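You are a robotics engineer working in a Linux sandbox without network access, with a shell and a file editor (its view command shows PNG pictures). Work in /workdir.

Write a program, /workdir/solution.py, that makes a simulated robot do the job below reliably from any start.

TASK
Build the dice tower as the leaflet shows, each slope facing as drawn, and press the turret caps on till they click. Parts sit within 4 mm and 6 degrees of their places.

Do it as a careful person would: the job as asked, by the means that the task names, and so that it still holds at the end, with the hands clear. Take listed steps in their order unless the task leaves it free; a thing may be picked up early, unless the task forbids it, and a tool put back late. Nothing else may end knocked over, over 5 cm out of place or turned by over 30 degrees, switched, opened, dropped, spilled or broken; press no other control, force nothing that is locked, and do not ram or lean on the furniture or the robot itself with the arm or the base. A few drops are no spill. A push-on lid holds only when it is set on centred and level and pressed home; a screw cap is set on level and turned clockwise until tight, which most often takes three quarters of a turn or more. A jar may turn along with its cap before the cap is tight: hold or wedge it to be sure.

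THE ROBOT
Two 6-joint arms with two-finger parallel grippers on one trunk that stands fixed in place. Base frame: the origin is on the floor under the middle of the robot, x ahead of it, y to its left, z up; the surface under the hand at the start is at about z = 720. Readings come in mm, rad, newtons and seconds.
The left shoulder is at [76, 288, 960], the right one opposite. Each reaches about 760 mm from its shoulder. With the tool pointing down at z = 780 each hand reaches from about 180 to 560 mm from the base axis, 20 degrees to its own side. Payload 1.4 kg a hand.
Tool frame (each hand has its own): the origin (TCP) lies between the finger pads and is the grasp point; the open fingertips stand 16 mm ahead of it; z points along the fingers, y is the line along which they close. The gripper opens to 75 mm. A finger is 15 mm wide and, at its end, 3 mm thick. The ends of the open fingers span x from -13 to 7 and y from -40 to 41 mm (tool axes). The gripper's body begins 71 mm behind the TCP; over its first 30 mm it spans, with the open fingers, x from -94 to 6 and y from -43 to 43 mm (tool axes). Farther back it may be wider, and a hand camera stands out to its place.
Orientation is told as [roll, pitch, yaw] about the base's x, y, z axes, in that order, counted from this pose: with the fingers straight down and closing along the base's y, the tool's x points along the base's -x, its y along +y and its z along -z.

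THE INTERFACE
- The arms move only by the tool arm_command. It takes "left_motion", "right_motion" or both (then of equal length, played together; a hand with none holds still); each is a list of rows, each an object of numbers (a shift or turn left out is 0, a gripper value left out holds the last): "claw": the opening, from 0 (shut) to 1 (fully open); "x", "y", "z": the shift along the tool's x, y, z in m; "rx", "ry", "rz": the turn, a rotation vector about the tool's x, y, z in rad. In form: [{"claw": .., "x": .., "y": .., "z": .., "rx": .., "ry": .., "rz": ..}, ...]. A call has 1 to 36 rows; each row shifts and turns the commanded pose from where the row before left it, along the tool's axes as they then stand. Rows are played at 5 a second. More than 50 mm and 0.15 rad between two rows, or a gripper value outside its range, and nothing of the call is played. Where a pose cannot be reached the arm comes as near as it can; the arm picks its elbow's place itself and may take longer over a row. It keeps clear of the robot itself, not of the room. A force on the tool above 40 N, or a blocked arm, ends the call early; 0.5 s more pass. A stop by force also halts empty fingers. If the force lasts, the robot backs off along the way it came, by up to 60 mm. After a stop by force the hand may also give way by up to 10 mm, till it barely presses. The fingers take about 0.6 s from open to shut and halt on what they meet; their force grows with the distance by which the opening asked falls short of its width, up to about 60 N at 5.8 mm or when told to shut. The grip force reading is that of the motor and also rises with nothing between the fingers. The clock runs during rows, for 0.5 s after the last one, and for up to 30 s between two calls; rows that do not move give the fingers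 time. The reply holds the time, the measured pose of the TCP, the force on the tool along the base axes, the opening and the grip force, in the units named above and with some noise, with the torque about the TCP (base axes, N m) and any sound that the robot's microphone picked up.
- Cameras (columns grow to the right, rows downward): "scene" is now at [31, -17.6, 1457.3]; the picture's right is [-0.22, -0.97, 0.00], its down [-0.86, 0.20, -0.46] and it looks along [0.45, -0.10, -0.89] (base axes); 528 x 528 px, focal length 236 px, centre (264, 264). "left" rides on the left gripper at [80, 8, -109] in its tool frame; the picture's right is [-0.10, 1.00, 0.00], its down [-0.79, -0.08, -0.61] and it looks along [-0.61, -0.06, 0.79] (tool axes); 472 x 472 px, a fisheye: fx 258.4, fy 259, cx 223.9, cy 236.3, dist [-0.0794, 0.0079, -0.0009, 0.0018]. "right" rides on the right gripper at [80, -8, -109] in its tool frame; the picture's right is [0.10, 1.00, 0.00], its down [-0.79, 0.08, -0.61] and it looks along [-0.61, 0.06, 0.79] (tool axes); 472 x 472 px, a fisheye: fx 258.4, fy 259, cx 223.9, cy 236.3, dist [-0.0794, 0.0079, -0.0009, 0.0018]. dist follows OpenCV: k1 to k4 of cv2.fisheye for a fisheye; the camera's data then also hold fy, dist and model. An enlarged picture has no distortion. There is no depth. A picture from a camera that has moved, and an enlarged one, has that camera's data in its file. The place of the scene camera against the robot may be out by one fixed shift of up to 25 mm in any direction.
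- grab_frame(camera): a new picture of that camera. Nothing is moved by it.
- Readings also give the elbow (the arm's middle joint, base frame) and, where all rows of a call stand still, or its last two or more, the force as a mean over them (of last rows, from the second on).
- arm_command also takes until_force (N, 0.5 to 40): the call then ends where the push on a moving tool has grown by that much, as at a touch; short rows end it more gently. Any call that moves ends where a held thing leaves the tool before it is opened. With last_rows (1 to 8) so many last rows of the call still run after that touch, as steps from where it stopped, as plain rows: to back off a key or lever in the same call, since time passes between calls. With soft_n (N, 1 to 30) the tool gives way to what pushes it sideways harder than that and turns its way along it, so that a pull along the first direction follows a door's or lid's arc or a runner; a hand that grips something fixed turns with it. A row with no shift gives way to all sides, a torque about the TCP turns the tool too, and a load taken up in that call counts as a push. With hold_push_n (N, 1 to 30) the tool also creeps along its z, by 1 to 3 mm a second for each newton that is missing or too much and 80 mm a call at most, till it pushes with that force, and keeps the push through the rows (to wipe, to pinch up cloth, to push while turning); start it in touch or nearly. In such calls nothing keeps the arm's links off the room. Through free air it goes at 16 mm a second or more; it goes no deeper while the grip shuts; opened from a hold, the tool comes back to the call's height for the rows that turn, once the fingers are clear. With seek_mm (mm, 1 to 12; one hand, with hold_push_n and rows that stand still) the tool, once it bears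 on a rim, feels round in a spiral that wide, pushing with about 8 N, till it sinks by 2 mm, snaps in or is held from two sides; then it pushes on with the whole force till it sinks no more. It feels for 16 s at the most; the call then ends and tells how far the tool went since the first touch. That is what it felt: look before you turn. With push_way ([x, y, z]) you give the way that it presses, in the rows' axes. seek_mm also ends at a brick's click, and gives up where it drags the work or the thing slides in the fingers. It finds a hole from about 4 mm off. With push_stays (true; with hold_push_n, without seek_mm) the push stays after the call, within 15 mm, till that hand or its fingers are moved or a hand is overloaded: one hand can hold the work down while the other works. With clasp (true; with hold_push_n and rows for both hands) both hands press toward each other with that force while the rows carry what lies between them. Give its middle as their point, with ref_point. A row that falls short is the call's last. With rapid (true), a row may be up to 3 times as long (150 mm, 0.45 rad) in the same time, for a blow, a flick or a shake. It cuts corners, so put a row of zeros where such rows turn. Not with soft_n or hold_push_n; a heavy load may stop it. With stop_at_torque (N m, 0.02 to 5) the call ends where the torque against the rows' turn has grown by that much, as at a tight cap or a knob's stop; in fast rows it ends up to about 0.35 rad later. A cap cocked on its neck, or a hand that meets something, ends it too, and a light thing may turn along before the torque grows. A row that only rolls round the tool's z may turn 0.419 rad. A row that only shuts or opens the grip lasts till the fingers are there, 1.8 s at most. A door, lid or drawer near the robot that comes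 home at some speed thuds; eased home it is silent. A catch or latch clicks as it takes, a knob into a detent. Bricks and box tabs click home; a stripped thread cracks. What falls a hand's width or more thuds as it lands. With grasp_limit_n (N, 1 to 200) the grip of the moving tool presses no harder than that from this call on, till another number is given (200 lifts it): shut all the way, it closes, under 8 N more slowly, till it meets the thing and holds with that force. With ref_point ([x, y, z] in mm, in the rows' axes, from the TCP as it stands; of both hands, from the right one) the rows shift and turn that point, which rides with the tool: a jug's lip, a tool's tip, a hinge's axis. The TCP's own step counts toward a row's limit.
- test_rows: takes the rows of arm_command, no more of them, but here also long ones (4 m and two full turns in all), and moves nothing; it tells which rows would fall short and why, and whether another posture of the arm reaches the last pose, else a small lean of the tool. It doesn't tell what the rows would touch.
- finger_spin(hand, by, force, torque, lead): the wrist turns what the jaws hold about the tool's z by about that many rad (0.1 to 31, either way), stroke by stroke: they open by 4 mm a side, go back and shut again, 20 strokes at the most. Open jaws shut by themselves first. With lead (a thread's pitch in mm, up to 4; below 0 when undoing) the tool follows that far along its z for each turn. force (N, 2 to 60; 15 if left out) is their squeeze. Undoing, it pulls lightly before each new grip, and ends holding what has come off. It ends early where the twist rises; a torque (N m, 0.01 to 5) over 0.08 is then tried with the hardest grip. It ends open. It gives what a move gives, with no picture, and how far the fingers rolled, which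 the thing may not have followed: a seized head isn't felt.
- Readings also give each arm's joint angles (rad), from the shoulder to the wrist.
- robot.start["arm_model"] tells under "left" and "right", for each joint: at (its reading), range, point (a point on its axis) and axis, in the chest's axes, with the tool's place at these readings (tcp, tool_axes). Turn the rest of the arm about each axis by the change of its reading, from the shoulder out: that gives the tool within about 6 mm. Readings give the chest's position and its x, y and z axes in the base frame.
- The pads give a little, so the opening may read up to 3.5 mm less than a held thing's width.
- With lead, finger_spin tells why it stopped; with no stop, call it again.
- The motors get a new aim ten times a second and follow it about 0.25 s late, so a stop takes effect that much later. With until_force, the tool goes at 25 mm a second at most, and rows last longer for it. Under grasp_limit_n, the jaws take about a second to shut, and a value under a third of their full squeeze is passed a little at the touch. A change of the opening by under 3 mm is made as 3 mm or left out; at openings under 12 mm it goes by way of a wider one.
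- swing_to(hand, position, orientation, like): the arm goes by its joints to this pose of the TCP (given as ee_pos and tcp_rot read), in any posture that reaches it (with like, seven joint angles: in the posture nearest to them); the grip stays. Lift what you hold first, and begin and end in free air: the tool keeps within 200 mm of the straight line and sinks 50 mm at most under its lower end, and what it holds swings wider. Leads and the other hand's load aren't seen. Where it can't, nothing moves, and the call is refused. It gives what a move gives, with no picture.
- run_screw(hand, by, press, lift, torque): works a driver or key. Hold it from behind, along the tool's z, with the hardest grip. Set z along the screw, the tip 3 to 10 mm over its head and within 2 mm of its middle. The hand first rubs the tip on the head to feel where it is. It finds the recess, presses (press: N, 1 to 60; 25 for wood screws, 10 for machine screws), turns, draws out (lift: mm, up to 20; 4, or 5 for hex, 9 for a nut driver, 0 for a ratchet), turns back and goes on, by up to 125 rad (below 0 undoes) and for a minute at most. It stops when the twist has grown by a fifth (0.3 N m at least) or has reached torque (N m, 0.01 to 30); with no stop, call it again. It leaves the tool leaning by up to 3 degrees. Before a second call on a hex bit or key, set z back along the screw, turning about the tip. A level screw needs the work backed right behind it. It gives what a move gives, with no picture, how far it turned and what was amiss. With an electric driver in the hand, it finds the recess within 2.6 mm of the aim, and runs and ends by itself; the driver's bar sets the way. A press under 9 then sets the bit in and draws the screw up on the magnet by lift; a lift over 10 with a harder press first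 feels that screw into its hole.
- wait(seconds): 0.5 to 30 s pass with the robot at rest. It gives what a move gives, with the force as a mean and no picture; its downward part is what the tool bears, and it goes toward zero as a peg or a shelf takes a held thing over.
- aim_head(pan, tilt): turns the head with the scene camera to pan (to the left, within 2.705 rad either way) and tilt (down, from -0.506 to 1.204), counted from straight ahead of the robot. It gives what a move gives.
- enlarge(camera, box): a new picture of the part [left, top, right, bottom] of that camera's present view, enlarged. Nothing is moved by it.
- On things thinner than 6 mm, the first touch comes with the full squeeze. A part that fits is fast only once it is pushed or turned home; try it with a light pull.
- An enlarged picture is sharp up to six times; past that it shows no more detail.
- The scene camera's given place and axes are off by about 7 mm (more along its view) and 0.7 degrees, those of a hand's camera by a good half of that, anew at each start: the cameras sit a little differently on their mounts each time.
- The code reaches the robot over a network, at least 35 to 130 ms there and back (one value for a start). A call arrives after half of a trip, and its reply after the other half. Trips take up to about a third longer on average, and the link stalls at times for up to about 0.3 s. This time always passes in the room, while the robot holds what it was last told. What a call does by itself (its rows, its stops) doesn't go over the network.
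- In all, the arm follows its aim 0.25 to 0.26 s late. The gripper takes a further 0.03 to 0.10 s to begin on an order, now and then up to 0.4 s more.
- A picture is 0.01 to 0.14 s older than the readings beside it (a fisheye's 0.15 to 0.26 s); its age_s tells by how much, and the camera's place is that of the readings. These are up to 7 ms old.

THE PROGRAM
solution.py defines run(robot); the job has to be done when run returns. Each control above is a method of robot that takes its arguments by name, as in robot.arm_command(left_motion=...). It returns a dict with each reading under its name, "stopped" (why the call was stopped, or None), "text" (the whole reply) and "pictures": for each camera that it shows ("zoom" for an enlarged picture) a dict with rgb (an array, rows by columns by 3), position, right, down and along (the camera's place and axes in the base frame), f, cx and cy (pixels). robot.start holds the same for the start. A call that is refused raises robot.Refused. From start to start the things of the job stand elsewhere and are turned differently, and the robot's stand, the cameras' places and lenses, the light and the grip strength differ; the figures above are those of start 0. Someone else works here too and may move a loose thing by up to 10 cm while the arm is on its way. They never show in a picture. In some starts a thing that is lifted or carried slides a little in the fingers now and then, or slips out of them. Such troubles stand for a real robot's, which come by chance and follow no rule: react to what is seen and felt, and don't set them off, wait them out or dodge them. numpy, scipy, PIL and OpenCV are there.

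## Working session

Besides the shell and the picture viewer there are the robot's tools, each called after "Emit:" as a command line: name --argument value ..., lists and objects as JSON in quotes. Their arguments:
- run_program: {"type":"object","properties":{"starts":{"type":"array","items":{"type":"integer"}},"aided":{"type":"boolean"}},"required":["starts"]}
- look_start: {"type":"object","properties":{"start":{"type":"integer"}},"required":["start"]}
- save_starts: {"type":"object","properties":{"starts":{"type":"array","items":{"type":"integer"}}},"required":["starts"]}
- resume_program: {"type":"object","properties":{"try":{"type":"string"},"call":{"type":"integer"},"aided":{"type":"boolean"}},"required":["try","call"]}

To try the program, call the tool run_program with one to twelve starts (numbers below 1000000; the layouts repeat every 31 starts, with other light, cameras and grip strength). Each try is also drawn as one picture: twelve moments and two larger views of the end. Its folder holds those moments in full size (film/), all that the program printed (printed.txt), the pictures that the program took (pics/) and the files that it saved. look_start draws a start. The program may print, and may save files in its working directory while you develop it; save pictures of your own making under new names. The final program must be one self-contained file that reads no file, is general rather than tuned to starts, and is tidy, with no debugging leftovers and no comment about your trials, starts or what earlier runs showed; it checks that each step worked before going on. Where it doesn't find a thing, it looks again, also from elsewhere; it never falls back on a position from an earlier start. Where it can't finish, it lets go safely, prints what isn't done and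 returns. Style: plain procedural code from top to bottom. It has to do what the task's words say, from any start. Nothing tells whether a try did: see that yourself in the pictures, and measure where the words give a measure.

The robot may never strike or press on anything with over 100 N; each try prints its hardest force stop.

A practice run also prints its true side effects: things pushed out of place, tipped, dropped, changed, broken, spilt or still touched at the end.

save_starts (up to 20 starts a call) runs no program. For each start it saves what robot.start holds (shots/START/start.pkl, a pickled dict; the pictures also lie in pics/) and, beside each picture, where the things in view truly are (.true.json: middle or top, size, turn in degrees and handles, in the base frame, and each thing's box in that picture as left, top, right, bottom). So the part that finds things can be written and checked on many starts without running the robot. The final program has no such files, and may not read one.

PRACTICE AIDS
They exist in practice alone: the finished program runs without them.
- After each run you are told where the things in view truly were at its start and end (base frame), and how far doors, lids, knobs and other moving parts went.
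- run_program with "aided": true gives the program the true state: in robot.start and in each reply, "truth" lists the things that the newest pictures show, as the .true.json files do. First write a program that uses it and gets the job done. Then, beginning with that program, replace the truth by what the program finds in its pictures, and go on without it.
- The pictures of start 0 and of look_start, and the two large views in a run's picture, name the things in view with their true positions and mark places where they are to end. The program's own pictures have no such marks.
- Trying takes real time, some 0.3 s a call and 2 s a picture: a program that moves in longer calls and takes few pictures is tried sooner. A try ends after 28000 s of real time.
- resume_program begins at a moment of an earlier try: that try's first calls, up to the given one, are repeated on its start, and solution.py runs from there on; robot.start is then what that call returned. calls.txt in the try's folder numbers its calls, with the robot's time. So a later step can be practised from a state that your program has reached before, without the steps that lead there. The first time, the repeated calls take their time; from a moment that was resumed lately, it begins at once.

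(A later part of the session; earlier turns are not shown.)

Emit:
run_program --starts '[2,68,69,71,62,72,74,75,77,79,80,45]'

```text
start 2: the program ran to its end; ended at 2044 s after 1161 calls; force stops 0; side effects: none; picture: runs/030_start2/film.png
truly, at the start (base frame, mm): dice tower base middle [570.0, -188.0, 792.0], turned -91.0 degrees; dice ramp middle [373.0, -188.0, 742.0], turned -155.0 degrees; dice chute middle [710.0, 233.0, 742.0], turned -23.0 degrees; dice chute middle [351.0, 109.0, 750.0], turned -91.0 degrees; corner post middle [347.0, -408.0, 813.0], turned -87.0 degrees; corner post middle [350.0, -463.0, 813.0], turned -87.0 degrees; corner post middle [352.0, -518.0, 813.0], turned -87.0 degrees; corner post middle [355.0, -573.0, 813.0], turned -87.0 degrees; wall panel middle [527.0, -400.0, 794.0], turned 3.0 degrees; wall panel middle [532.0, -509.0, 794.0], turned 3.0 degrees; gate panel middle [535.0, -564.0, 794.0], turned 3.0 degrees; window panel middle [530.0, -455.0, 794.0], turned 3.0 degrees; tower crown middle [489.0, 51.0, 741.0], turned -91.0 degrees; end fence middle [414.0, -445.0, 745.0], turned -87.0 degrees; turret cap middle [275.0, 36.0, 735.0], turned -168.0 degrees; turret cap middle [457.0, 149.0, 743.0], turned -91.0 degrees
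truly, at the end (base frame, mm): dice tower base middle [446.0, -127.0, 792.0], turned -13.0 degrees; dice ramp middle [385.0, -113.0, 765.0], turned -13.0 degrees; dice chute middle [386.0, -113.0, 853.0], turned -14.0 degrees; dice chute middle [385.0, -113.0, 809.0], turned 168.0 degrees; corner post middle [352.0, -58.0, 813.0], turned -13.0 degrees; corner post middle [419.0, -167.0, 813.0], turned -104.0 degrees; corner post middle [332.0, -146.0, 813.0], turned 77.0 degrees; wall panel middle [396.0, -69.0, 809.0], turned -14.0 degrees; wall panel middle [342.0, -102.0, 809.0], turned 77.0 degrees; gate panel middle [429.0, -123.0, 809.0], turned 76.0 degrees; window panel middle [376.0, -157.0, 809.0], turned -13.0 degrees; tower crown middle [386.0, -113.0, 891.0], turned -103.0 degrees; end fence middle [555.0, -152.0, 745.0], turned 77.0 degrees; turret cap middle [439.0, -79.0, 904.0], turned 146.0 degrees; turret cap middle [352.0, -58.0, 904.0], turned -154.0 degrees; turret cap middle [332.0, -146.0, 904.0], turned 151.0 degrees
Trying again: the right arm did not get there (stopped in row 5 (right hand): the held thing left the tool; the commanded pose is now the measured one).
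Trying again: the right arm did not get there (stopped in row 7 (right hand): the held thing left the tool; the commanded pose is now the measured one).
The tower is built.
calls 1161 sim 2043.9 real 3364 cpu 240

start 68: the program ran to its end; ended at 1955 s after 1071 calls; force stops 0; side effects: none; picture: runs/030_start68/film.png
truly, at the start (base frame, mm): dice tower base middle [492.0, -99.0, 792.0], turned -91.0 degrees; dice ramp middle [436.0, 371.0, 750.0], turned 132.0 degrees; dice chute middle [435.0, 173.0, 750.0], turned 96.0 degrees; dice chute middle [354.0, -160.0, 742.0], turned 0.0 degrees; corner post middle [312.0, -303.0, 813.0], turned -93.0 degrees; corner post middle [309.0, -358.0, 813.0], turned -93.0 degrees; corner post middle [307.0, -412.0, 813.0], turned -93.0 degrees; corner post middle [304.0, -467.0, 813.0], turned -93.0 degrees; wall panel middle [492.0, -312.0, 794.0], turned -3.0 degrees; wall panel middle [486.0, -422.0, 794.0], turned -3.0 degrees; gate panel middle [483.0, -477.0, 794.0], turned -3.0 degrees; window panel middle [489.0, -367.0, 794.0], turned -3.0 degrees; tower crown middle [562.0, 186.0, 741.0], turned -160.0 degrees; end fence middle [375.0, -346.0, 745.0], turned -93.0 degrees; turret cap middle [341.0, 406.0, 731.0], turned 101.0 degrees; turret cap middle [411.0, 245.0, 739.0], turned 79.0 degrees
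truly, at the end (base frame, mm): dice tower base middle [397.0, -18.0, 792.0], turned -13.0 degrees; dice ramp middle [336.0, -4.0, 765.0], turned -13.0 degrees; dice chute middle [337.0, -5.0, 853.0], turned -13.0 degrees; dice chute middle [337.0, -5.0, 809.0], turned 168.0 degrees; corner post middle [390.0, 30.0, 813.0], turned -13.0 degrees; corner post middle [302.0, 49.0, 813.0], turned -13.0 degrees; corner post middle [371.0, -58.0, 813.0], turned -103.0 degrees; corner post middle [283.0, -38.0, 813.0], turned 167.0 degrees; wall panel middle [346.0, 39.0, 809.0], turned -13.0 degrees; wall panel middle [293.0, 6.0, 809.0], turned 77.0 degrees; gate panel middle [381.0, -13.0, 809.0], turned 77.0 degrees; window panel middle [327.0, -48.0, 809.0], turned -13.0 degrees; tower crown middle [337.0, -5.0, 891.0], turned 168.0 degrees; end fence middle [507.0, -42.0, 745.0], turned 77.0 degrees; turret cap middle [371.0, -58.0, 904.0], turned 172.0 degrees; turret cap middle [283.0, -38.0, 904.0], turned 83.0 degrees
The tower is built.
calls 1071 sim 1954.6 real 3245 cpu 242

start 69: the program ran to its end; ended at 2549 s after 1244 calls; force stops 0; side effects: none; picture: runs/030_start69/film.png
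truly, at the start (base frame, mm): dice tower base middle [492.0, -100.0, 792.0], turned -102.0 degrees; dice ramp middle [656.0, 363.0, 742.0], turned -65.0 degrees; dice chute middle [304.0, -37.0, 742.0], turned -129.0 degrees; dice chute middle [282.0, 100.0, 750.0], turned -115.0 degrees; corner post middle [307.0, -339.0, 813.0], turned -94.0 degrees; corner post middle [303.0, -394.0, 813.0], turned -94.0 degrees; corner post middle [300.0, -449.0, 813.0], turned -94.0 degrees; corner post middle [296.0, -503.0, 813.0], turned -94.0 degrees; wall panel middle [486.0, -350.0, 794.0], turned -4.0 degrees; wall panel middle [479.0, -460.0, 794.0], turned -4.0 degrees; gate panel middle [476.0, -515.0, 794.0], turned -4.0 degrees; window panel middle [483.0, -405.0, 794.0], turned -4.0 degrees; tower crown middle [547.0, 133.0, 741.0], turned 105.0 degrees; end fence middle [369.0, -383.0, 745.0], turned -94.0 degrees; turret cap middle [369.0, 335.0, 732.0], turned 13.0 degrees; turret cap middle [425.0, 237.0, 743.0], turned -90.0 degrees
truly, at the end (base frame, mm): dice tower base middle [418.0, -78.0, 792.0], turned -12.0 degrees; dice ramp middle [358.0, -65.0, 765.0], turned -12.0 degrees; dice chute middle [358.0, -64.0, 853.0], turned -13.0 degrees; dice chute middle [357.0, -65.0, 809.0], turned 168.0 degrees; corner post middle [411.0, -30.0, 813.0], turned -12.0 degrees; corner post middle [323.0, -12.0, 813.0], turned -12.0 degrees; corner post middle [392.0, -118.0, 813.0], turned -102.0 degrees; corner post middle [304.0, -100.0, 813.0], turned 78.0 degrees; wall panel middle [366.0, -21.0, 809.0], turned -12.0 degrees; wall panel middle [314.0, -55.0, 809.0], turned 78.0 degrees; gate panel middle [401.0, -74.0, 809.0], turned 78.0 degrees; window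 panel middle [348.0, -109.0, 809.0], turned -12.0 degrees; tower crown middle [357.0, -65.0, 891.0], turned 78.0 degrees; end fence middle [528.0, -101.0, 745.0], turned 78.0 degrees; turret cap middle [304.0, -100.0, 904.0], turned -135.0 degrees; turret cap middle [411.0, -30.0, 904.0], turned -125.0 degrees
Trying again: the left arm did not get there (stopped in row 6 (left hand): the held thing left the tool; the commanded pose is now the measured one).
Trying again: the right arm did not get there (stopped in row 6 (right hand): the held thing left the tool; the commanded pose is now the measured one).
Trying again: the cap is not where it was.
Trying again: the cap is not where it seemed to be.
Trying again: the cap is not where it seemed to be.
Trying again: the cap is not where it was.
Trying again: the cap is not where it seemed to be.
The tower is built.
calls 1244 sim 2548.8 real 4111 cpu 448

start 71: the program ran to its end; ended at 2024 s after 1075 calls; force stops 0; side effects: none; picture: runs/030_start71/film.png
truly, at the start (base frame, mm): dice tower base middle [539.0, 28.0, 792.0], turned 168.0 degrees; dice ramp middle [580.0, 504.0, 742.0], turned -74.0 degrees; dice chute middle [336.0, 35.0, 742.0], turned 39.0 degrees; dice chute middle [315.0, 375.0, 750.0], turned -140.0 degrees; corner post middle [337.0, -236.0, 813.0], turned -85.0 degrees; corner post middle [342.0, -290.0, 813.0], turned -85.0 degrees; corner post middle [347.0, -345.0, 813.0], turned -85.0 degrees; corner post middle [352.0, -400.0, 813.0], turned -85.0 degrees; wall panel middle [516.0, -219.0, 794.0], turned 5.0 degrees; wall panel middle [526.0, -329.0, 794.0], turned 5.0 degrees; gate panel middle [531.0, -384.0, 794.0], turned 5.0 degrees; window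 panel middle [521.0, -274.0, 794.0], turned 5.0 degrees; tower crown middle [510.0, 240.0, 741.0], turned -90.0 degrees; end fence middle [405.0, -270.0, 745.0], turned -85.0 degrees; turret cap middle [386.0, 187.0, 739.0], turned 87.0 degrees; turret cap middle [427.0, 343.0, 739.0], turned 97.0 degrees
truly, at the end (base frame, mm): dice tower base middle [441.0, -66.0, 792.0], turned -11.0 degrees; dice ramp middle [380.0, -54.0, 765.0], turned -11.0 degrees; dice chute middle [380.0, -55.0, 853.0], turned -11.0 degrees; dice chute middle [380.0, -54.0, 809.0], turned 169.0 degrees; corner post middle [432.0, -18.0, 813.0], turned -11.0 degrees; corner post middle [344.0, -2.0, 813.0], turned -10.0 degrees; corner post middle [416.0, -107.0, 813.0], turned -101.0 degrees; corner post middle [327.0, -90.0, 813.0], turned 80.0 degrees; wall panel middle [388.0, -10.0, 809.0], turned -11.0 degrees; wall panel middle [336.0, -45.0, 809.0], turned 79.0 degrees; gate panel middle [424.0, -63.0, 809.0], turned 79.0 degrees; window panel middle [371.0, -99.0, 809.0], turned -11.0 degrees; tower crown middle [381.0, -54.0, 891.0], turned -101.0 degrees; end fence middle [551.0, -86.0, 745.0], turned -101.0 degrees; turret cap middle [432.0, -18.0, 904.0], turned -146.0 degrees; turret cap middle [416.0, -107.0, 904.0], turned 97.0 degrees
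Trying again: the crown is not where it was.
The tower is built.
calls 1075 sim 2024.3 real 3282 cpu 243

start 62: the program ran to its end; ended at 2019 s after 840 calls; force stops 0; side effects: none; picture: runs/030_start62/film.png
truly, at the start (base frame, mm): dice tower base middle [489.0, -139.0, 792.0], turned -96.0 degrees; dice ramp middle [275.0, 116.0, 750.0], turned -111.0 degrees; dice chute middle [539.0, 379.0, 742.0], turned 117.0 degrees; dice chute middle [289.0, -110.0, 742.0], turned 1.0 degrees; corner post middle [296.0, -352.0, 813.0], turned -85.0 degrees; corner post middle [300.0, -407.0, 813.0], turned -85.0 degrees; corner post middle [304.0, -462.0, 813.0], turned -85.0 degrees; corner post middle [309.0, -517.0, 813.0], turned -85.0 degrees; wall panel middle [475.0, -338.0, 794.0], turned 5.0 degrees; wall panel middle [484.0, -448.0, 794.0], turned 5.0 degrees; gate panel middle [488.0, -502.0, 794.0], turned 5.0 degrees; window panel middle [479.0, -393.0, 794.0], turned 5.0 degrees; tower crown middle [561.0, 169.0, 739.0], turned 80.0 degrees; end fence middle [364.0, -387.0, 745.0], turned -85.0 degrees; turret cap middle [375.0, -83.0, 731.0], turned 178.0 degrees; turret cap middle [426.0, 151.0, 739.0], turned 17.0 degrees
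truly, at the end (base frame, mm): dice tower base middle [432.0, -87.0, 792.0], turned -13.0 degrees; dice ramp middle [372.0, -72.0, 765.0], turned -14.0 degrees; dice chute middle [372.0, -74.0, 853.0], turned -13.0 degrees; dice chute middle [372.0, -72.0, 809.0], turned 168.0 degrees; corner post middle [426.0, -39.0, 813.0], turned 77.0 degrees; corner post middle [339.0, -19.0, 813.0], turned -13.0 degrees; corner post middle [405.0, -127.0, 813.0], turned -104.0 degrees; corner post middle [318.0, -107.0, 813.0], turned 76.0 degrees; wall panel middle [383.0, -29.0, 809.0], turned -13.0 degrees; wall panel middle [329.0, -62.0, 809.0], turned 77.0 degrees; gate panel middle [488.0, -502.0, 794.0], turned 5.0 degrees; window panel middle [306.0, 128.0, 730.0], turned 46.0 degrees; tower crown middle [561.0, 169.0, 739.0], turned 80.0 degrees; end fence middle [364.0, -387.0, 745.0], turned -85.0 degrees; turret cap middle [255.0, -222.0, 735.0], turned 87.0 degrees; turret cap middle [428.0, 148.0, 739.0], turned -51.0 degrees
Trying again: no way to take the window.
Trying again: no way to take the window.
Trying again: the window is not where it was.
Trying again: no way to take the window.
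Trying again: the window is not where it was.
Trying again: the window is not where it was.
Trying again: the window is not where it was.
Stopped: no progress.
Not built in: window, gate, crown, cap, cap, cap, cap, fence.
calls 840 sim 2018.7 real 5400 cpu 2361

start 72: the program ran to its end; ended at 2094 s after 1104 calls; force stops 0; side effects: none; picture: runs/030_start72/film.png
truly, at the start (base frame, mm): dice tower base middle [583.0, -122.0, 792.0], turned -84.0 degrees; dice ramp middle [373.0, 223.0, 750.0], turned 110.0 degrees; dice chute middle [416.0, 346.0, 747.0], turned -128.0 degrees; dice chute middle [623.0, 217.0, 747.0], turned 80.0 degrees; corner post middle [367.0, -344.0, 813.0], turned -101.0 degrees; corner post middle [357.0, -398.0, 813.0], turned -101.0 degrees; corner post middle [346.0, -452.0, 813.0], turned -101.0 degrees; corner post middle [336.0, -506.0, 813.0], turned -101.0 degrees; wall panel middle [544.0, -378.0, 794.0], turned -11.0 degrees; wall panel middle [523.0, -486.0, 794.0], turned -11.0 degrees; gate panel middle [513.0, -540.0, 794.0], turned -11.0 degrees; window panel middle [533.0, -432.0, 794.0], turned -11.0 degrees; tower crown middle [391.0, -40.0, 733.0], turned 19.0 degrees; end fence middle [423.0, -396.0, 745.0], turned -101.0 degrees; turret cap middle [507.0, 23.0, 728.0], turned -175.0 degrees; turret cap middle [442.0, 139.0, 739.0], turned 84.0 degrees
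truly, at the end (base frame, mm): dice tower base middle [437.0, -87.0, 792.0], turned -13.0 degrees; dice ramp middle [377.0, -74.0, 765.0], turned -12.0 degrees; dice chute middle [377.0, -73.0, 809.0], turned 166.0 degrees; dice chute middle [377.0, -74.0, 853.0], turned -14.0 degrees; corner post middle [431.0, -39.0, 813.0], turned -13.0 degrees; corner post middle [343.0, -19.0, 813.0], turned -13.0 degrees; corner post middle [322.0, -107.0, 813.0], turned 77.0 degrees; wall panel middle [387.0, -30.0, 809.0], turned -13.0 degrees; wall panel middle [333.0, -62.0, 809.0], turned 77.0 degrees; gate panel middle [420.0, -84.0, 809.0], turned 77.0 degrees; window panel middle [366.0, -117.0, 809.0], turned -14.0 degrees; tower crown middle [377.0, -73.0, 891.0], turned -13.0 degrees; end fence middle [547.0, -112.0, 745.0], turned 77.0 degrees; turret cap middle [322.0, -107.0, 904.0], turned 78.0 degrees; turret cap middle [431.0, -39.0, 904.0], turned 18.0 degrees; turret cap middle [411.0, -127.0, 904.0], turned 65.0 degrees
The tower is built.
calls 1104 sim 2094.1 real 3477 cpu 251

start 74: the program ran to its end; ended at 2112 s after 1126 calls; force stops 0; side effects: none; picture: runs/030_start74/film.png
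truly, at the start (base frame, mm): dice tower base middle [482.0, 21.0, 792.0], turned -86.0 degrees; dice ramp middle [504.0, 401.0, 749.0], turned 112.0 degrees; dice chute middle [294.0, 312.0, 750.0], turned -108.0 degrees; dice chute middle [254.0, 93.0, 742.0], turned 26.0 degrees; corner post middle [253.0, -251.0, 813.0], turned -93.0 degrees; corner post middle [250.0, -306.0, 813.0], turned -93.0 degrees; corner post middle [247.0, -361.0, 813.0], turned -95.0 degrees; corner post middle [244.0, -416.0, 813.0], turned -93.0 degrees; wall panel middle [433.0, -261.0, 794.0], turned -3.0 degrees; wall panel middle [427.0, -371.0, 794.0], turned -3.0 degrees; gate panel middle [424.0, -426.0, 794.0], turned -3.0 degrees; window panel middle [430.0, -316.0, 794.0], turned -3.0 degrees; tower crown middle [292.0, -50.0, 733.0], turned -59.0 degrees; end fence middle [316.0, -295.0, 745.0], turned -93.0 degrees; turret cap middle [274.0, 497.0, 731.0], turned 162.0 degrees; turret cap middle [383.0, 302.0, 739.0], turned 77.0 degrees
truly, at the end (base frame, mm): dice tower base middle [424.0, -86.0, 792.0], turned -14.0 degrees; dice ramp middle [364.0, -72.0, 765.0], turned -14.0 degrees; dice chute middle [364.0, -72.0, 853.0], turned -14.0 degrees; dice chute middle [364.0, -71.0, 809.0], turned 165.0 degrees; corner post middle [418.0, -38.0, 813.0], turned -104.0 degrees; corner post middle [331.0, -17.0, 813.0], turned -14.0 degrees; corner post middle [397.0, -126.0, 813.0], turned -104.0 degrees; corner post middle [310.0, -104.0, 813.0], turned 77.0 degrees; wall panel middle [375.0, -28.0, 809.0], turned -14.0 degrees; wall panel middle [320.0, -60.0, 809.0], turned 76.0 degrees; gate panel middle [408.0, -82.0, 809.0], turned 76.0 degrees; window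 panel middle [353.0, -115.0, 809.0], turned -15.0 degrees; tower crown middle [365.0, -72.0, 891.0], turned 166.0 degrees; end fence middle [533.0, -113.0, 745.0], turned -104.0 degrees; turret cap middle [331.0, -17.0, 904.0], turned 24.0 degrees; turret cap middle [418.0, -38.0, 904.0], turned 115.0 degrees
The tower is built.
calls 1126 sim 2112.0 real 3590 cpu 265

start 75: the program ran to its end; ended at 2149 s after 1155 calls; force stops 0; side effects: none; picture: runs/030_start75/film.png
truly, at the start (base frame, mm): dice tower base middle [537.0, -74.0, 792.0], turned 69.0 degrees; dice ramp middle [319.0, -153.0, 742.0], turned 80.0 degrees; dice chute middle [373.0, -35.0, 742.0], turned -71.0 degrees; dice chute middle [363.0, 320.0, 750.0], turned 35.0 degrees; corner post middle [296.0, -283.0, 813.0], turned -97.0 degrees; corner post middle [290.0, -338.0, 813.0], turned -97.0 degrees; corner post middle [283.0, -392.0, 813.0], turned -97.0 degrees; corner post middle [276.0, -447.0, 813.0], turned -97.0 degrees; wall panel middle [475.0, -305.0, 794.0], turned -7.0 degrees; wall panel middle [462.0, -414.0, 794.0], turned -7.0 degrees; gate panel middle [455.0, -469.0, 794.0], turned -7.0 degrees; window panel middle [468.0, -360.0, 794.0], turned -7.0 degrees; tower crown middle [558.0, 162.0, 741.0], turned 27.0 degrees; end fence middle [356.0, -331.0, 745.0], turned -97.0 degrees; turret cap middle [268.0, 7.0, 731.0], turned -121.0 degrees; turret cap middle [429.0, 227.0, 739.0], turned -129.0 degrees
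truly, at the end (base frame, mm): dice tower base middle [449.0, -96.0, 792.0], turned -12.0 degrees; dice ramp middle [388.0, -83.0, 765.0], turned -11.0 degrees; dice chute middle [389.0, -84.0, 853.0], turned -13.0 degrees; dice chute middle [389.0, -83.0, 809.0], turned 169.0 degrees; corner post middle [442.0, -48.0, 813.0], turned -103.0 degrees; corner post middle [354.0, -29.0, 813.0], turned -12.0 degrees; corner post middle [423.0, -136.0, 813.0], turned -102.0 degrees; corner post middle [335.0, -118.0, 813.0], turned 78.0 degrees; wall panel middle [398.0, -39.0, 809.0], turned -12.0 degrees; wall panel middle [344.0, -73.0, 809.0], turned 78.0 degrees; gate panel middle [432.0, -93.0, 809.0], turned 78.0 degrees; window panel middle [379.0, -127.0, 809.0], turned -13.0 degrees; tower crown middle [389.0, -83.0, 891.0], turned -12.0 degrees; end fence middle [559.0, -119.0, 745.0], turned -102.0 degrees; turret cap middle [423.0, -136.0, 904.0], turned -25.0 degrees; turret cap middle [442.0, -48.0, 904.0], turned -78.0 degrees
Trying again: the right arm did not get there (stopped in row 8 (right hand): the held thing left the tool; the commanded pose is now the measured one).
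The tower is built.
calls 1155 sim 2148.7 real 3562 cpu 257

start 77: the program ran to its end; ended at 2164 s after 1169 calls; force stops 0; side effects: none; picture: runs/030_start77/film.png
truly, at the start (base frame, mm): dice tower base middle [625.0, -59.0, 792.0], turned -123.0 degrees; dice ramp middle [442.0, -126.0, 742.0], turned -90.0 degrees; dice chute middle [427.0, 398.0, 747.0], turned 98.0 degrees; dice chute middle [361.0, 124.0, 747.0], turned -175.0 degrees; corner post middle [393.0, -295.0, 813.0], turned -89.0 degrees; corner post middle [395.0, -350.0, 813.0], turned -89.0 degrees; corner post middle [396.0, -405.0, 813.0], turned -89.0 degrees; corner post middle [397.0, -460.0, 813.0], turned -89.0 degrees; wall panel middle [573.0, -291.0, 794.0], turned 1.0 degrees; wall panel middle [576.0, -401.0, 794.0], turned 1.0 degrees; gate panel middle [577.0, -456.0, 794.0], turned 1.0 degrees; window panel middle [575.0, -346.0, 794.0], turned 1.0 degrees; tower crown middle [559.0, 170.0, 741.0], turned 22.0 degrees; end fence middle [459.0, -334.0, 745.0], turned -89.0 degrees; turret cap middle [408.0, 500.0, 731.0], turned 81.0 degrees; turret cap middle [515.0, 277.0, 739.0], turned -42.0 degrees
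truly, at the end (base frame, mm): dice tower base middle [473.0, -125.0, 792.0], turned -11.0 degrees; dice ramp middle [413.0, -113.0, 765.0], turned -12.0 degrees; dice chute middle [412.0, -114.0, 853.0], turned -11.0 degrees; dice chute middle [413.0, -113.0, 809.0], turned 170.0 degrees; corner post middle [465.0, -77.0, 813.0], turned -11.0 degrees; corner post middle [377.0, -61.0, 813.0], turned -11.0 degrees; corner post middle [448.0, -166.0, 813.0], turned -100.0 degrees; corner post middle [360.0, -149.0, 813.0], turned -11.0 degrees; wall panel middle [421.0, -69.0, 809.0], turned -11.0 degrees; wall panel middle [369.0, -105.0, 809.0], turned 79.0 degrees; gate panel middle [457.0, -122.0, 809.0], turned 79.0 degrees; window panel middle [405.0, -157.0, 809.0], turned -11.0 degrees; tower crown middle [412.0, -113.0, 891.0], turned -11.0 degrees; end fence middle [584.0, -147.0, 745.0], turned -101.0 degrees; turret cap middle [360.0, -149.0, 904.0], turned -149.0 degrees; turret cap middle [377.0, -61.0, 904.0], turned 20.0 degrees
The tower is built.
calls 1169 sim 2163.6 real 3751 cpu 257

start 79: the program ran to its end; ended at 1970 s after 1103 calls; force stops 0; side effects: none; picture: runs/030_start79/film.png
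truly, at the start (base frame, mm): dice tower base middle [624.0, -120.0, 792.0], turned -123.0 degrees; dice ramp middle [373.0, -197.0, 742.0], turned 5.0 degrees; dice chute middle [460.0, 280.0, 750.0], turned 23.0 degrees; dice chute middle [539.0, 388.0, 742.0], turned -18.0 degrees; corner post middle [396.0, -343.0, 813.0], turned -88.0 degrees; corner post middle [398.0, -398.0, 813.0], turned -88.0 degrees; corner post middle [400.0, -453.0, 813.0], turned -88.0 degrees; corner post middle [402.0, -508.0, 813.0], turned -88.0 degrees; wall panel middle [576.0, -336.0, 794.0], turned 2.0 degrees; wall panel middle [580.0, -446.0, 794.0], turned 2.0 degrees; gate panel middle [582.0, -501.0, 794.0], turned 2.0 degrees; window panel middle [578.0, -391.0, 794.0], turned 2.0 degrees; tower crown middle [614.0, 121.0, 741.0], turned 83.0 degrees; end fence middle [463.0, -381.0, 745.0], turned -88.0 degrees; turret cap middle [746.0, 429.0, 731.0], turned -31.0 degrees; turret cap middle [525.0, 237.0, 743.0], turned -90.0 degrees
truly, at the end (base frame, mm): dice tower base middle [481.0, -67.0, 792.0], turned -19.0 degrees; dice ramp middle [422.0, -48.0, 765.0], turned -18.0 degrees; dice chute middle [423.0, -47.0, 809.0], turned 161.0 degrees; dice chute middle [423.0, -47.0, 853.0], turned -19.0 degrees; corner post middle [480.0, -19.0, 813.0], turned -19.0 degrees; corner post middle [394.0, 10.0, 813.0], turned -19.0 degrees; corner post middle [450.0, -105.0, 813.0], turned -19.0 degrees; corner post middle [365.0, -75.0, 813.0], turned -19.0 degrees; wall panel middle [437.0, -5.0, 809.0], turned -19.0 degrees; wall panel middle [380.0, -33.0, 809.0], turned 71.0 degrees; gate panel middle [465.0, -62.0, 809.0], turned 71.0 degrees; window panel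 middle [408.0, -90.0, 809.0], turned -19.0 degrees; tower crown middle [423.0, -48.0, 891.0], turned 71.0 degrees; end fence middle [587.0, -104.0, 745.0], turned 71.0 degrees; turret cap middle [365.0, -75.0, 904.0], turned 165.0 degrees; turret cap middle [480.0, -19.0, 904.0], turned -110.0 degrees
Trying again: the left arm cannot hold the cap over its place.
The tower is built.
calls 1103 sim 1969.9 real 3283 cpu 240

start 80: the program ran to its end; ended at 2032 s after 1070 calls; force stops 0; side effects: none; picture: runs/030_start80/film.png
truly, at the start (base frame, mm): dice tower base middle [498.0, -143.0, 792.0], turned 144.0 degrees; dice ramp middle [571.0, 413.0, 742.0], turned -167.0 degrees; dice chute middle [351.0, 193.0, 750.0], turned 116.0 degrees; dice chute middle [317.0, 45.0, 747.0], turned 137.0 degrees; corner post middle [324.0, -338.0, 813.0], turned -98.0 degrees; corner post middle [316.0, -393.0, 813.0], turned -98.0 degrees; corner post middle [308.0, -447.0, 813.0], turned -98.0 degrees; corner post middle [301.0, -501.0, 813.0], turned -98.0 degrees; wall panel middle [502.0, -364.0, 794.0], turned -8.0 degrees; wall panel middle [487.0, -473.0, 794.0], turned -8.0 degrees; gate panel middle [479.0, -527.0, 794.0], turned -8.0 degrees; window panel middle [494.0, -418.0, 794.0], turned -8.0 degrees; tower crown middle [534.0, 114.0, 741.0], turned 175.0 degrees; end fence middle [383.0, -387.0, 745.0], turned -98.0 degrees; turret cap middle [228.0, 39.0, 731.0], turned -165.0 degrees; turret cap middle [448.0, 256.0, 739.0], turned 125.0 degrees
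truly, at the end (base frame, mm): dice tower base middle [441.0, -128.0, 792.0], turned -13.0 degrees; dice ramp middle [381.0, -114.0, 765.0], turned -14.0 degrees; dice chute middle [381.0, -115.0, 853.0], turned -12.0 degrees; dice chute middle [381.0, -115.0, 809.0], turned 167.0 degrees; corner post middle [435.0, -80.0, 813.0], turned -12.0 degrees; corner post middle [347.0, -60.0, 813.0], turned -13.0 degrees; corner post middle [414.0, -168.0, 813.0], turned -103.0 degrees; corner post middle [327.0, -148.0, 813.0], turned 77.0 degrees; wall panel middle [390.0, -70.0, 809.0], turned -13.0 degrees; wall panel middle [337.0, -105.0, 809.0], turned 77.0 degrees; gate panel middle [425.0, -125.0, 809.0], turned 77.0 degrees; window panel middle [371.0, -158.0, 809.0], turned -13.0 degrees; tower crown middle [381.0, -114.0, 891.0], turned 167.0 degrees; end fence middle [551.0, -152.0, 745.0], turned 77.0 degrees; turret cap middle [435.0, -80.0, 904.0], turned -56.0 degrees; turret cap middle [414.0, -168.0, 904.0], turned 55.0 degrees
The tower is built.
calls 1070 sim 2031.7 real 3582 cpu 248

start 45: the program ran to its end; ended at 1802 s after 1079 calls; force stops 0; side effects: none; picture: runs/030_start45/film.png
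truly, at the start (base frame, mm): dice tower base middle [556.0, -45.0, 792.0], turned 42.0 degrees; dice ramp middle [348.0, -78.0, 742.0], turned 44.0 degrees; dice chute middle [630.0, 309.0, 747.0], turned -104.0 degrees; dice chute middle [338.0, 158.0, 750.0], turned 3.0 degrees; corner post middle [379.0, -274.0, 813.0], turned -102.0 degrees; corner post middle [367.0, -327.0, 813.0], turned -102.0 degrees; corner post middle [355.0, -381.0, 813.0], turned -102.0 degrees; corner post middle [343.0, -435.0, 813.0], turned -102.0 degrees; wall panel middle [555.0, -313.0, 794.0], turned -12.0 degrees; wall panel middle [531.0, -420.0, 794.0], turned -12.0 degrees; gate panel middle [519.0, -474.0, 794.0], turned -12.0 degrees; window panel middle [543.0, -366.0, 794.0], turned -12.0 degrees; tower crown middle [522.0, 198.0, 741.0], turned -90.0 degrees; end fence middle [434.0, -327.0, 745.0], turned -102.0 degrees; turret cap middle [296.0, 255.0, 731.0], turned 137.0 degrees; turret cap middle [461.0, 301.0, 739.0], turned 107.0 degrees
truly, at the end (base frame, mm): dice tower base middle [455.0, -98.0, 792.0], turned -12.0 degrees; dice ramp middle [395.0, -84.0, 765.0], turned -12.0 degrees; dice chute middle [395.0, -85.0, 853.0], turned -12.0 degrees; dice chute middle [395.0, -85.0, 809.0], turned 167.0 degrees; corner post middle [448.0, -50.0, 813.0], turned -12.0 degrees; corner post middle [361.0, -31.0, 813.0], turned -12.0 degrees; corner post middle [430.0, -138.0, 813.0], turned 168.0 degrees; corner post middle [341.0, -119.0, 813.0], turned 77.0 degrees; wall panel middle [405.0, -41.0, 809.0], turned -12.0 degrees; wall panel middle [351.0, -75.0, 809.0], turned 77.0 degrees; gate panel middle [495.0, 31.0, 722.0], turned -9.0 degrees;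 window panel middle [386.0, -130.0, 809.0], turned -12.0 degrees; tower crown middle [522.0, 198.0, 741.0], turned -90.0 degrees; end fence middle [434.0, -327.0, 745.0], turned -103.0 degrees; turret cap middle [296.0, 255.0, 731.0], turned 137.0 degrees; turret cap middle [464.0, 302.0, 739.0], turned 27.0 degrees
Trying again: something keeps the gate from its place.
Trying again: no way to take the gate.
Trying again: no way to take the gate.
Trying again: no way to take the gate.
Trying again: no way to take the gate.
Trying again: no way to take the gate.
Trying again: no way to take the gate.
Trying again: no way to take the gate.
Stopped: no way to take the gate.
Not built in: gate, crown, cap, cap, cap, cap, fence.
calls 1079 sim 1801.4 real 3121 cpu 231
```

```bash
cd /workdir; python3 tools/desc.py 030 2>&1 | tail -12; n=$(grep "RAISE" runs/030_start45/trace.txt | grep -m1 "keeps the gate" | awk '{print $1}'); tools/s 030_start45 $((n-40)) $((n+40)) 190 | grep -v "route"; echo; grep -n "RAISE" runs/030_start62/trace.txt | head -8 | cut -c1-150
```

```text
030_start79 10 BAD 140: 0.4 -0.8 0.4 | 128: -1.2 0.9 0.3 | 107: 0.5 -3.4 0.0 | 86: -0.2 1.8 -0.1 | 65: -0.6 -1.3 0.0 | 43: -0.8 1.0 -0.2 | 21: -0.4 -0.1 -0.0
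030_start80 7 BAD 138: 0.4 0.8 -0.4 | 128: -0.9 -1.2 -0.5 | 106: 1.4 -1.0 0.0 | 85: 2.7 2.8 -0.1 | 63: 1.0 -0.8 0.0 | 41: 1.9 1.7 -0.2 | 17: -0.3 0.2 -0.0
030_start80 8 BAD 139: 0.2 -0.6 0.3 | 128: -2.2 1.4 0.3 | 105: 0.5 -3.0 -0.1 | 84: 1.1 1.2 -0.1 | 61: 0.9 -2.0 -0.0 | 38: 0.4 -0.2 -0.1 | 13: 1.1 0.1 0.0
030_start80 9 BAD 139: 1.0 1.4 0.2 | 130: -0.7 0.4 0.4 | 108: 1.2 -1.9 -0.0 | 86: 1.0 3.3 -0.0 | 63: 0.1 0.2 0.1 | 42: 1.5 2.2 -0.2 | 19: 0.1 0.7 0.1
030_start80 10 BAD 139: 1.3 -1.2 0.1 | 128: 0.4 1.1 0.2 | 108: -0.4 -4.3 -0.1 | 87: 1.7 1.2 -0.0 | 68: 1.3 -1.0 0.0 | 49: 1.4 -0.1 -0.2 | 29: 0.7 0.8 0.1
45
[[0.6  0.34 0.81 0.27]
 [1.45 0.64 1.09 0.27]
 [1.65 0.99 1.03 0.1 ]
 [2.41 1.08 1.08 0.11]
 [3.09 1.   0.75 0.08]
 [4.14 0.89 0.95 0.1 ]]
 964 1609.5 = line_up 3.73 in 10
 967 1609.5 = work 80/501 d [-0.1 0.4 0.3][-0.0 0.0 0.0] in base [49.0 4.9 163.3 -0.3 0.4 90.2]
 979 1629.9 = line_up 3.68 in 12
 982 1629.9 = work 74/327 d [-0.3 -0.7 1.2][-0.9 0.1 0.2] in base [50.5 2.7 163.3 -1.7 1.1 90.8]
 995 1651.9 = line_up 6.57 in 12
 995 1651.9 RAISE hover_at Trouble('something keeps the gate from its place') 
 996 1651.9 = find_in_fingers True q 0.72 grip [55.6 -1.3 103.1 0.5 -148.4 -1.5]
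 998 1655.5 survey 
1006 1668.7 = search_table fence@[419 -331 728 77 0] crown@[513 193 728 -1 0] cap@[460 283 739 -62 87] cap@[298 264 731 45 90] cap@[397 227 739 -78 89] cap@[324 44 731 -147 89]
1006 1668.7 do_step 10
1006 1668.7 = plan_hop None gate@[247 -534 886 -53 33]
1006 1668.7 = plan_hop None gate@[247 -534 886 -53 33]
1006 1668.7 put_back right 
1020 1704.5 = line_up 4.76 in 12
1021 1708.0 let_go right 55 
1024 1713.3 RAISE do_step Replan() 
1024 1713.3 do_step 10
1024 1713.3 look_closely gate@[499 101 735 -10 26] 
1028 1730.5 RAISE do_step Replan() 
1028 1730.5 do_step 10
1028 1730.5 = plan_hop None gate@[464 -79 722 171 90]
1028 1730.5 = plan_hop None gate@[464 -79 722 171 90]
1028 1730.5 RAISE do_step Trouble('no way to take the gate') 
1029 1740.1 survey 

421: 601 1078.7   RAISE take Replan() 
427: 603 1087.3   RAISE build_in Replan() 
437: 616 1118.7  RAISE do_step Replan() 
441: 618 1123.5  RAISE do_step Replan() 
445: 618 1123.5  RAISE do_step Trouble('no way to take the window') 
455: 628 1188.4  RAISE do_step Replan() 
463: 632 1216.8   RAISE take Replan() 
467: 632 1216.8  RAISE do_step Trouble('no way to take the window') 
```

```bash
cd /workdir && n=$(grep -m1 "do_step  10\|do_step 10" runs/030_start45/trace.txt | awk '{print $1}'); tools/s 030_start45 $n 962 200 | grep -v "route" | cut -c1-170 | head -70; echo; tools/s 030_start62 585 620 190 | grep -v route
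```

```text
 663 1190.0 = work 89/318 d [0.7 0.1 0.9][0.2 -0.3 -0.2] in base [0.8 -45.3 23.6 0.0 0.1 -0.1]
 663 1190.0 = check_seat True 87/335
 663 1190.0 do_step 10
 663 1190.0 = plan_hop right grasp[0 0 118 4] T[499 -478 853 30] place[425 -99 742 77] T[424 -103 867 30] 1 q[-0.40 0.56 1.65 0.41 -0.09 -0.15][0.40 0.43 1.77 0.62 -0.42 
 665 1200.8 take right gate@[503 -479 728 -13 0] 4 T[499 -478 853 30] 
 668 1207.7 = look_at_part True q 0.71 [-0.9 -5.3 -2.3][-0.7 0.4 0.3] tilt 0.8
 669 1209.4 = line_up 2.16 in 1
 671 1211.9 = look_at_part True q 0.72 [-1.8 0.7 -0.6][0.0 0.2 0.0] tilt 0.9
 679 1224.6 = line_up 1.19 in 8
 682 1228.8 = find_in_fingers True q 0.72 grip [55.3 -0.4 109.7 -0.1 -151.6 0.0]
 682 1228.8 build_in right place[425 -99 742 77] T[424 -103 867 30] 
 684 1235.1 = find_in_fingers True q 0.72 grip [57.5 -0.7 109.6 -0.2 -150.5 -0.2]
 684 1235.1 post_watch right step10 
 685 1242.0 hover_at right step10 156 1.30 
 688 1242.0 = work 74/670 d [-0.0 -0.3 -0.0][0.1 -0.0 0.0] in base [45.9 4.3 208.3 0.1 -0.6 91.0]
 695 1255.6 = line_up 4.48 in 6
 698 1255.6 = work 77/776 d [-0.2 0.1 0.1][0.0 0.0 0.1] in base [51.3 3.0 182.7 0.4 -0.5 91.1]
 707 1271.2 = line_up 0.70 in 9
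 710 1271.2 = work 76/722 d [0.2 -0.1 0.0][0.0 -0.0 -0.0] in base [47.3 0.8 181.5 0.5 -0.1 91.2]
 711 1274.7 = enter True h 150.6
 711 1274.7 lower_to right step10 143 
 712 1276.5 = lower_to True h 142.5
 712 1276.5 hover_at right step10 135 0.60 
 715 1276.5 = work 76/705 d [-0.0 0.1 -0.1][-0.0 -0.0 0.1] in base [48.0 2.6 165.5 -0.1 -0.3 92.0]
 720 1286.7 = line_up 0.83 in 5
 723 1286.7 = work 79/708 d [0.0 -0.1 -0.1][-0.0 0.0 -0.1] in base [47.2 0.4 159.1 -0.0 1.1 91.2]
 735 1307.0 = line_up 2.51 in 12
 738 1307.0 = work 80/751 d [0.1 -0.0 0.1][-0.0 -0.1 0.1] in base [48.9 3.7 165.0 0.2 0.1 90.9]
 747 1322.7 = line_up 2.51 in 9
 750 1322.7 = work 76/756 d [-0.1 0.0 0.1][0.1 0.1 -0.1] in base [48.2 4.0 162.8 0.7 0.9 89.6]
 762 1342.9 = line_up 3.67 in 12
 765 1342.9 = work 76/756 d [-0.1 -0.0 -0.1][-0.0 -0.0 0.1] in base [50.9 2.1 160.6 0.5 0.7 90.4]
 771 1354.1 = line_up 2.97 in 6
 774 1354.1 = work 77/762 d [0.2 0.0 -0.0][-0.0 -0.0 -0.1] in base [49.0 3.1 161.1 0.9 0.7 90.2]
 786 1374.5 = line_up 3.78 in 12
 787 1376.4 = enter False h 134.7
 788 1378.8 hover_at right step10 156 1.30 
 791 1378.8 = work 74/753 d [0.0 -0.1 0.0][0.0 0.0 -0.1] in base [58.1 9.7 196.2 0.8 0.2 90.1]
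 796 1389.3 = line_up 1.42 in 4
 799 1389.3 = work 76/719 d [-0.0 -0.0 0.0][0.0 0.0 0.1] in base [46.7 2.3 181.1 -0.3 -0.3 90.4]
 800 1392.2 = line_up 0.88 in 1
 803 1392.2 = work 76/721 d [0.0 0.0 -0.1][-0.0 -0.0 -0.0] in base [45.9 1.5 180.9 -0.2 0.0 89.6]
 804 1395.6 = enter True h 149.8
 804 1395.6 lower_to right step10 143 
 805 1397.4 = lower_to True h 142.4
 805 1397.4 hover_at right step10 135 0.60 
 808 1397.4 = work 78/755 d [-0.1 0.1 0.2][0.0 0.0 0.0] in base [49.8 -0.0 165.0 -0.0 0.1 89.8]
 820 1418.4 = line_up 3.01 in 12
 823 1418.4 = work 78/755 d [0.0 -0.2 -0.1][-0.1 -0.1 0.1] in base [48.6 3.0 162.2 -0.2 0.3 90.4]
 835 1438.7 = line_up 3.02 in 12
 838 1438.7 = work 79/752 d [0.0 0.1 -0.0][0.0 0.0 -0.1] in base [49.1 4.1 163.7 0.0 0.2 90.0]
 842 1446.5 = line_up 3.10 in 4
 845 1446.5 = work 78/755 d [0.0 -0.1 0.0][-0.0 -0.0 -0.0] in base [49.3 4.1 163.7 -0.0 0.2 90.0]
 857 1467.0 = line_up 4.31 in 12
 860 1467.0 = work 78/748 d [-0.2 0.1 0.1][0.0 0.1 0.0] in base [50.6 5.1 165.3 -0.0 -0.1 90.1]
 872 1487.2 = line_up 2.38 in 12
 875 1487.2 = work 79/759 d [0.2 -0.0 -0.1][-0.0 -0.1 -0.0] in base [48.7 3.4 163.0 -0.0 0.4 89.8]
 887 1507.5 = line_up 2.64 in 12
 888 1509.5 = enter False h 135.4
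 889 1511.8 hover_at right step10 156 1.30 
 892 1511.8 = work 75/752 d [0.1 0.1 -0.1][0.0 -0.0 -0.1] in base [57.8 10.8 195.6 0.0 0.1 90.1]
 901 1528.6 = line_up 2.17 in 8
 904 1528.6 = work 75/777 d [-0.2 0.1 0.0][0.0 0.1 0.0] in base [47.2 2.8 182.3 0.4 -0.4 90.5]
 907 1534.8 = line_up 0.62 in 3
 910 1534.8 = work 77/724 d [0.1 -0.1 -0.1][0.0 -0.0 0.1] in base [45.5 1.0 180.2 0.3 0.1 90.3]
 911 1538.3 = enter True h 146.4
 911 1538.3 lower_to right step10 143 
 912 1539.9 = lower_to True h 141.8
 912 1539.9 hover_at right step10 135 0.60 
 915 1539.9 = work 77/701 d [0.0 0.1 -0.0][-0.0 0.0 0.0] in base [46.0 4.6 165.2 0.1 -0.1 90.8]

 587 1054.4 check_seat right wall@[318 -59 743 78 1] step8 
 590 1054.4 = work 90/384 d [0.0 -0.2 1.5][0.4 -0.0 0.2] in base [-44.4 -0.6 23.9 0.3 -0.2 90.0]
 590 1054.4 = check_seat True 89/393
 590 1054.4 do_step 9
 590 1054.4 = plan_hop right grasp[-0 0 118 4] T[472 -390 854 20] place[352 -112 743 -12] T[350 -113 868 20] 1 q[-0.23 0.51 1.69 0.61 -0.11 -0.30][0.60 0.25 1.99 0.65 0.24 0.79]
 591 1062.5 take right window@[474 -390 728 5 0] 4 T[472 -390 854 20] 
 594 1068.5 = look_at_part True q 0.78 [1.8 -2.6 -0.3][-0.4 -0.2 0.3] tilt 0.5
 595 1070.2 = line_up 1.44 in 1
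 597 1072.8 = look_at_part True q 0.75 [-0.3 -0.1 -0.0][-0.3 0.1 0.1] tilt 0.7
 598 1074.6 = line_up 1.06 in 1
 601 1078.7 = find_in_fingers True q 0.75 grip [23.7 1.8 124.7 -0.5 -166.9 0.5]
 601 1078.7 RAISE take Replan() 
 601 1078.7 do_step 9
 601 1078.7 = plan_hop right grasp[-3 -1 119 3] T[474 -392 908 20] place[352 -112 743 -12] T[347 -114 870 13] 1 q[-0.23 0.45 1.55 0.80 -0.10 -0.30][0.56 0.31 1.89 0.77 0.15 0.77]
 601 1078.7 build_in right place[352 -112 743 -12] T[347 -114 870 13] 
 603 1087.3 = find_in_fingers True q 0.75 grip [42.7 -0.2 124.1 -0.3 -157.9 -0.9]
 603 1087.3 RAISE build_in Replan() 
 603 1087.3 do_step 9
 603 1087.3 = plan_hop None window@[334 -110 920 -12 9]
 603 1087.3 = plan_hop None window@[334 -110 920 -12 9]
 603 1087.3 put_back right 
 612 1111.1 = line_up 1.81 in 7
 613 1113.5 let_go right 55 
 616 1118.7 !! {'heard': 'thud', 21: 'heard: thud'}
 616 1118.7 RAISE do_step Replan() 
 616 1118.7 do_step 9
 616 1118.7 look_closely window@[475 -394 738 5 1] 
 618 1123.5 RAISE do_step Replan() 
 618 1123.5 do_step 9
 618 1123.5 = plan_hop None window@[618 378 721 -12 90]
 618 1123.5 = plan_hop None window@[618 378 721 -12 90]
 618 1123.5 RAISE do_step Trouble('no way to take the window') 
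 619 1144.7 survey 
```

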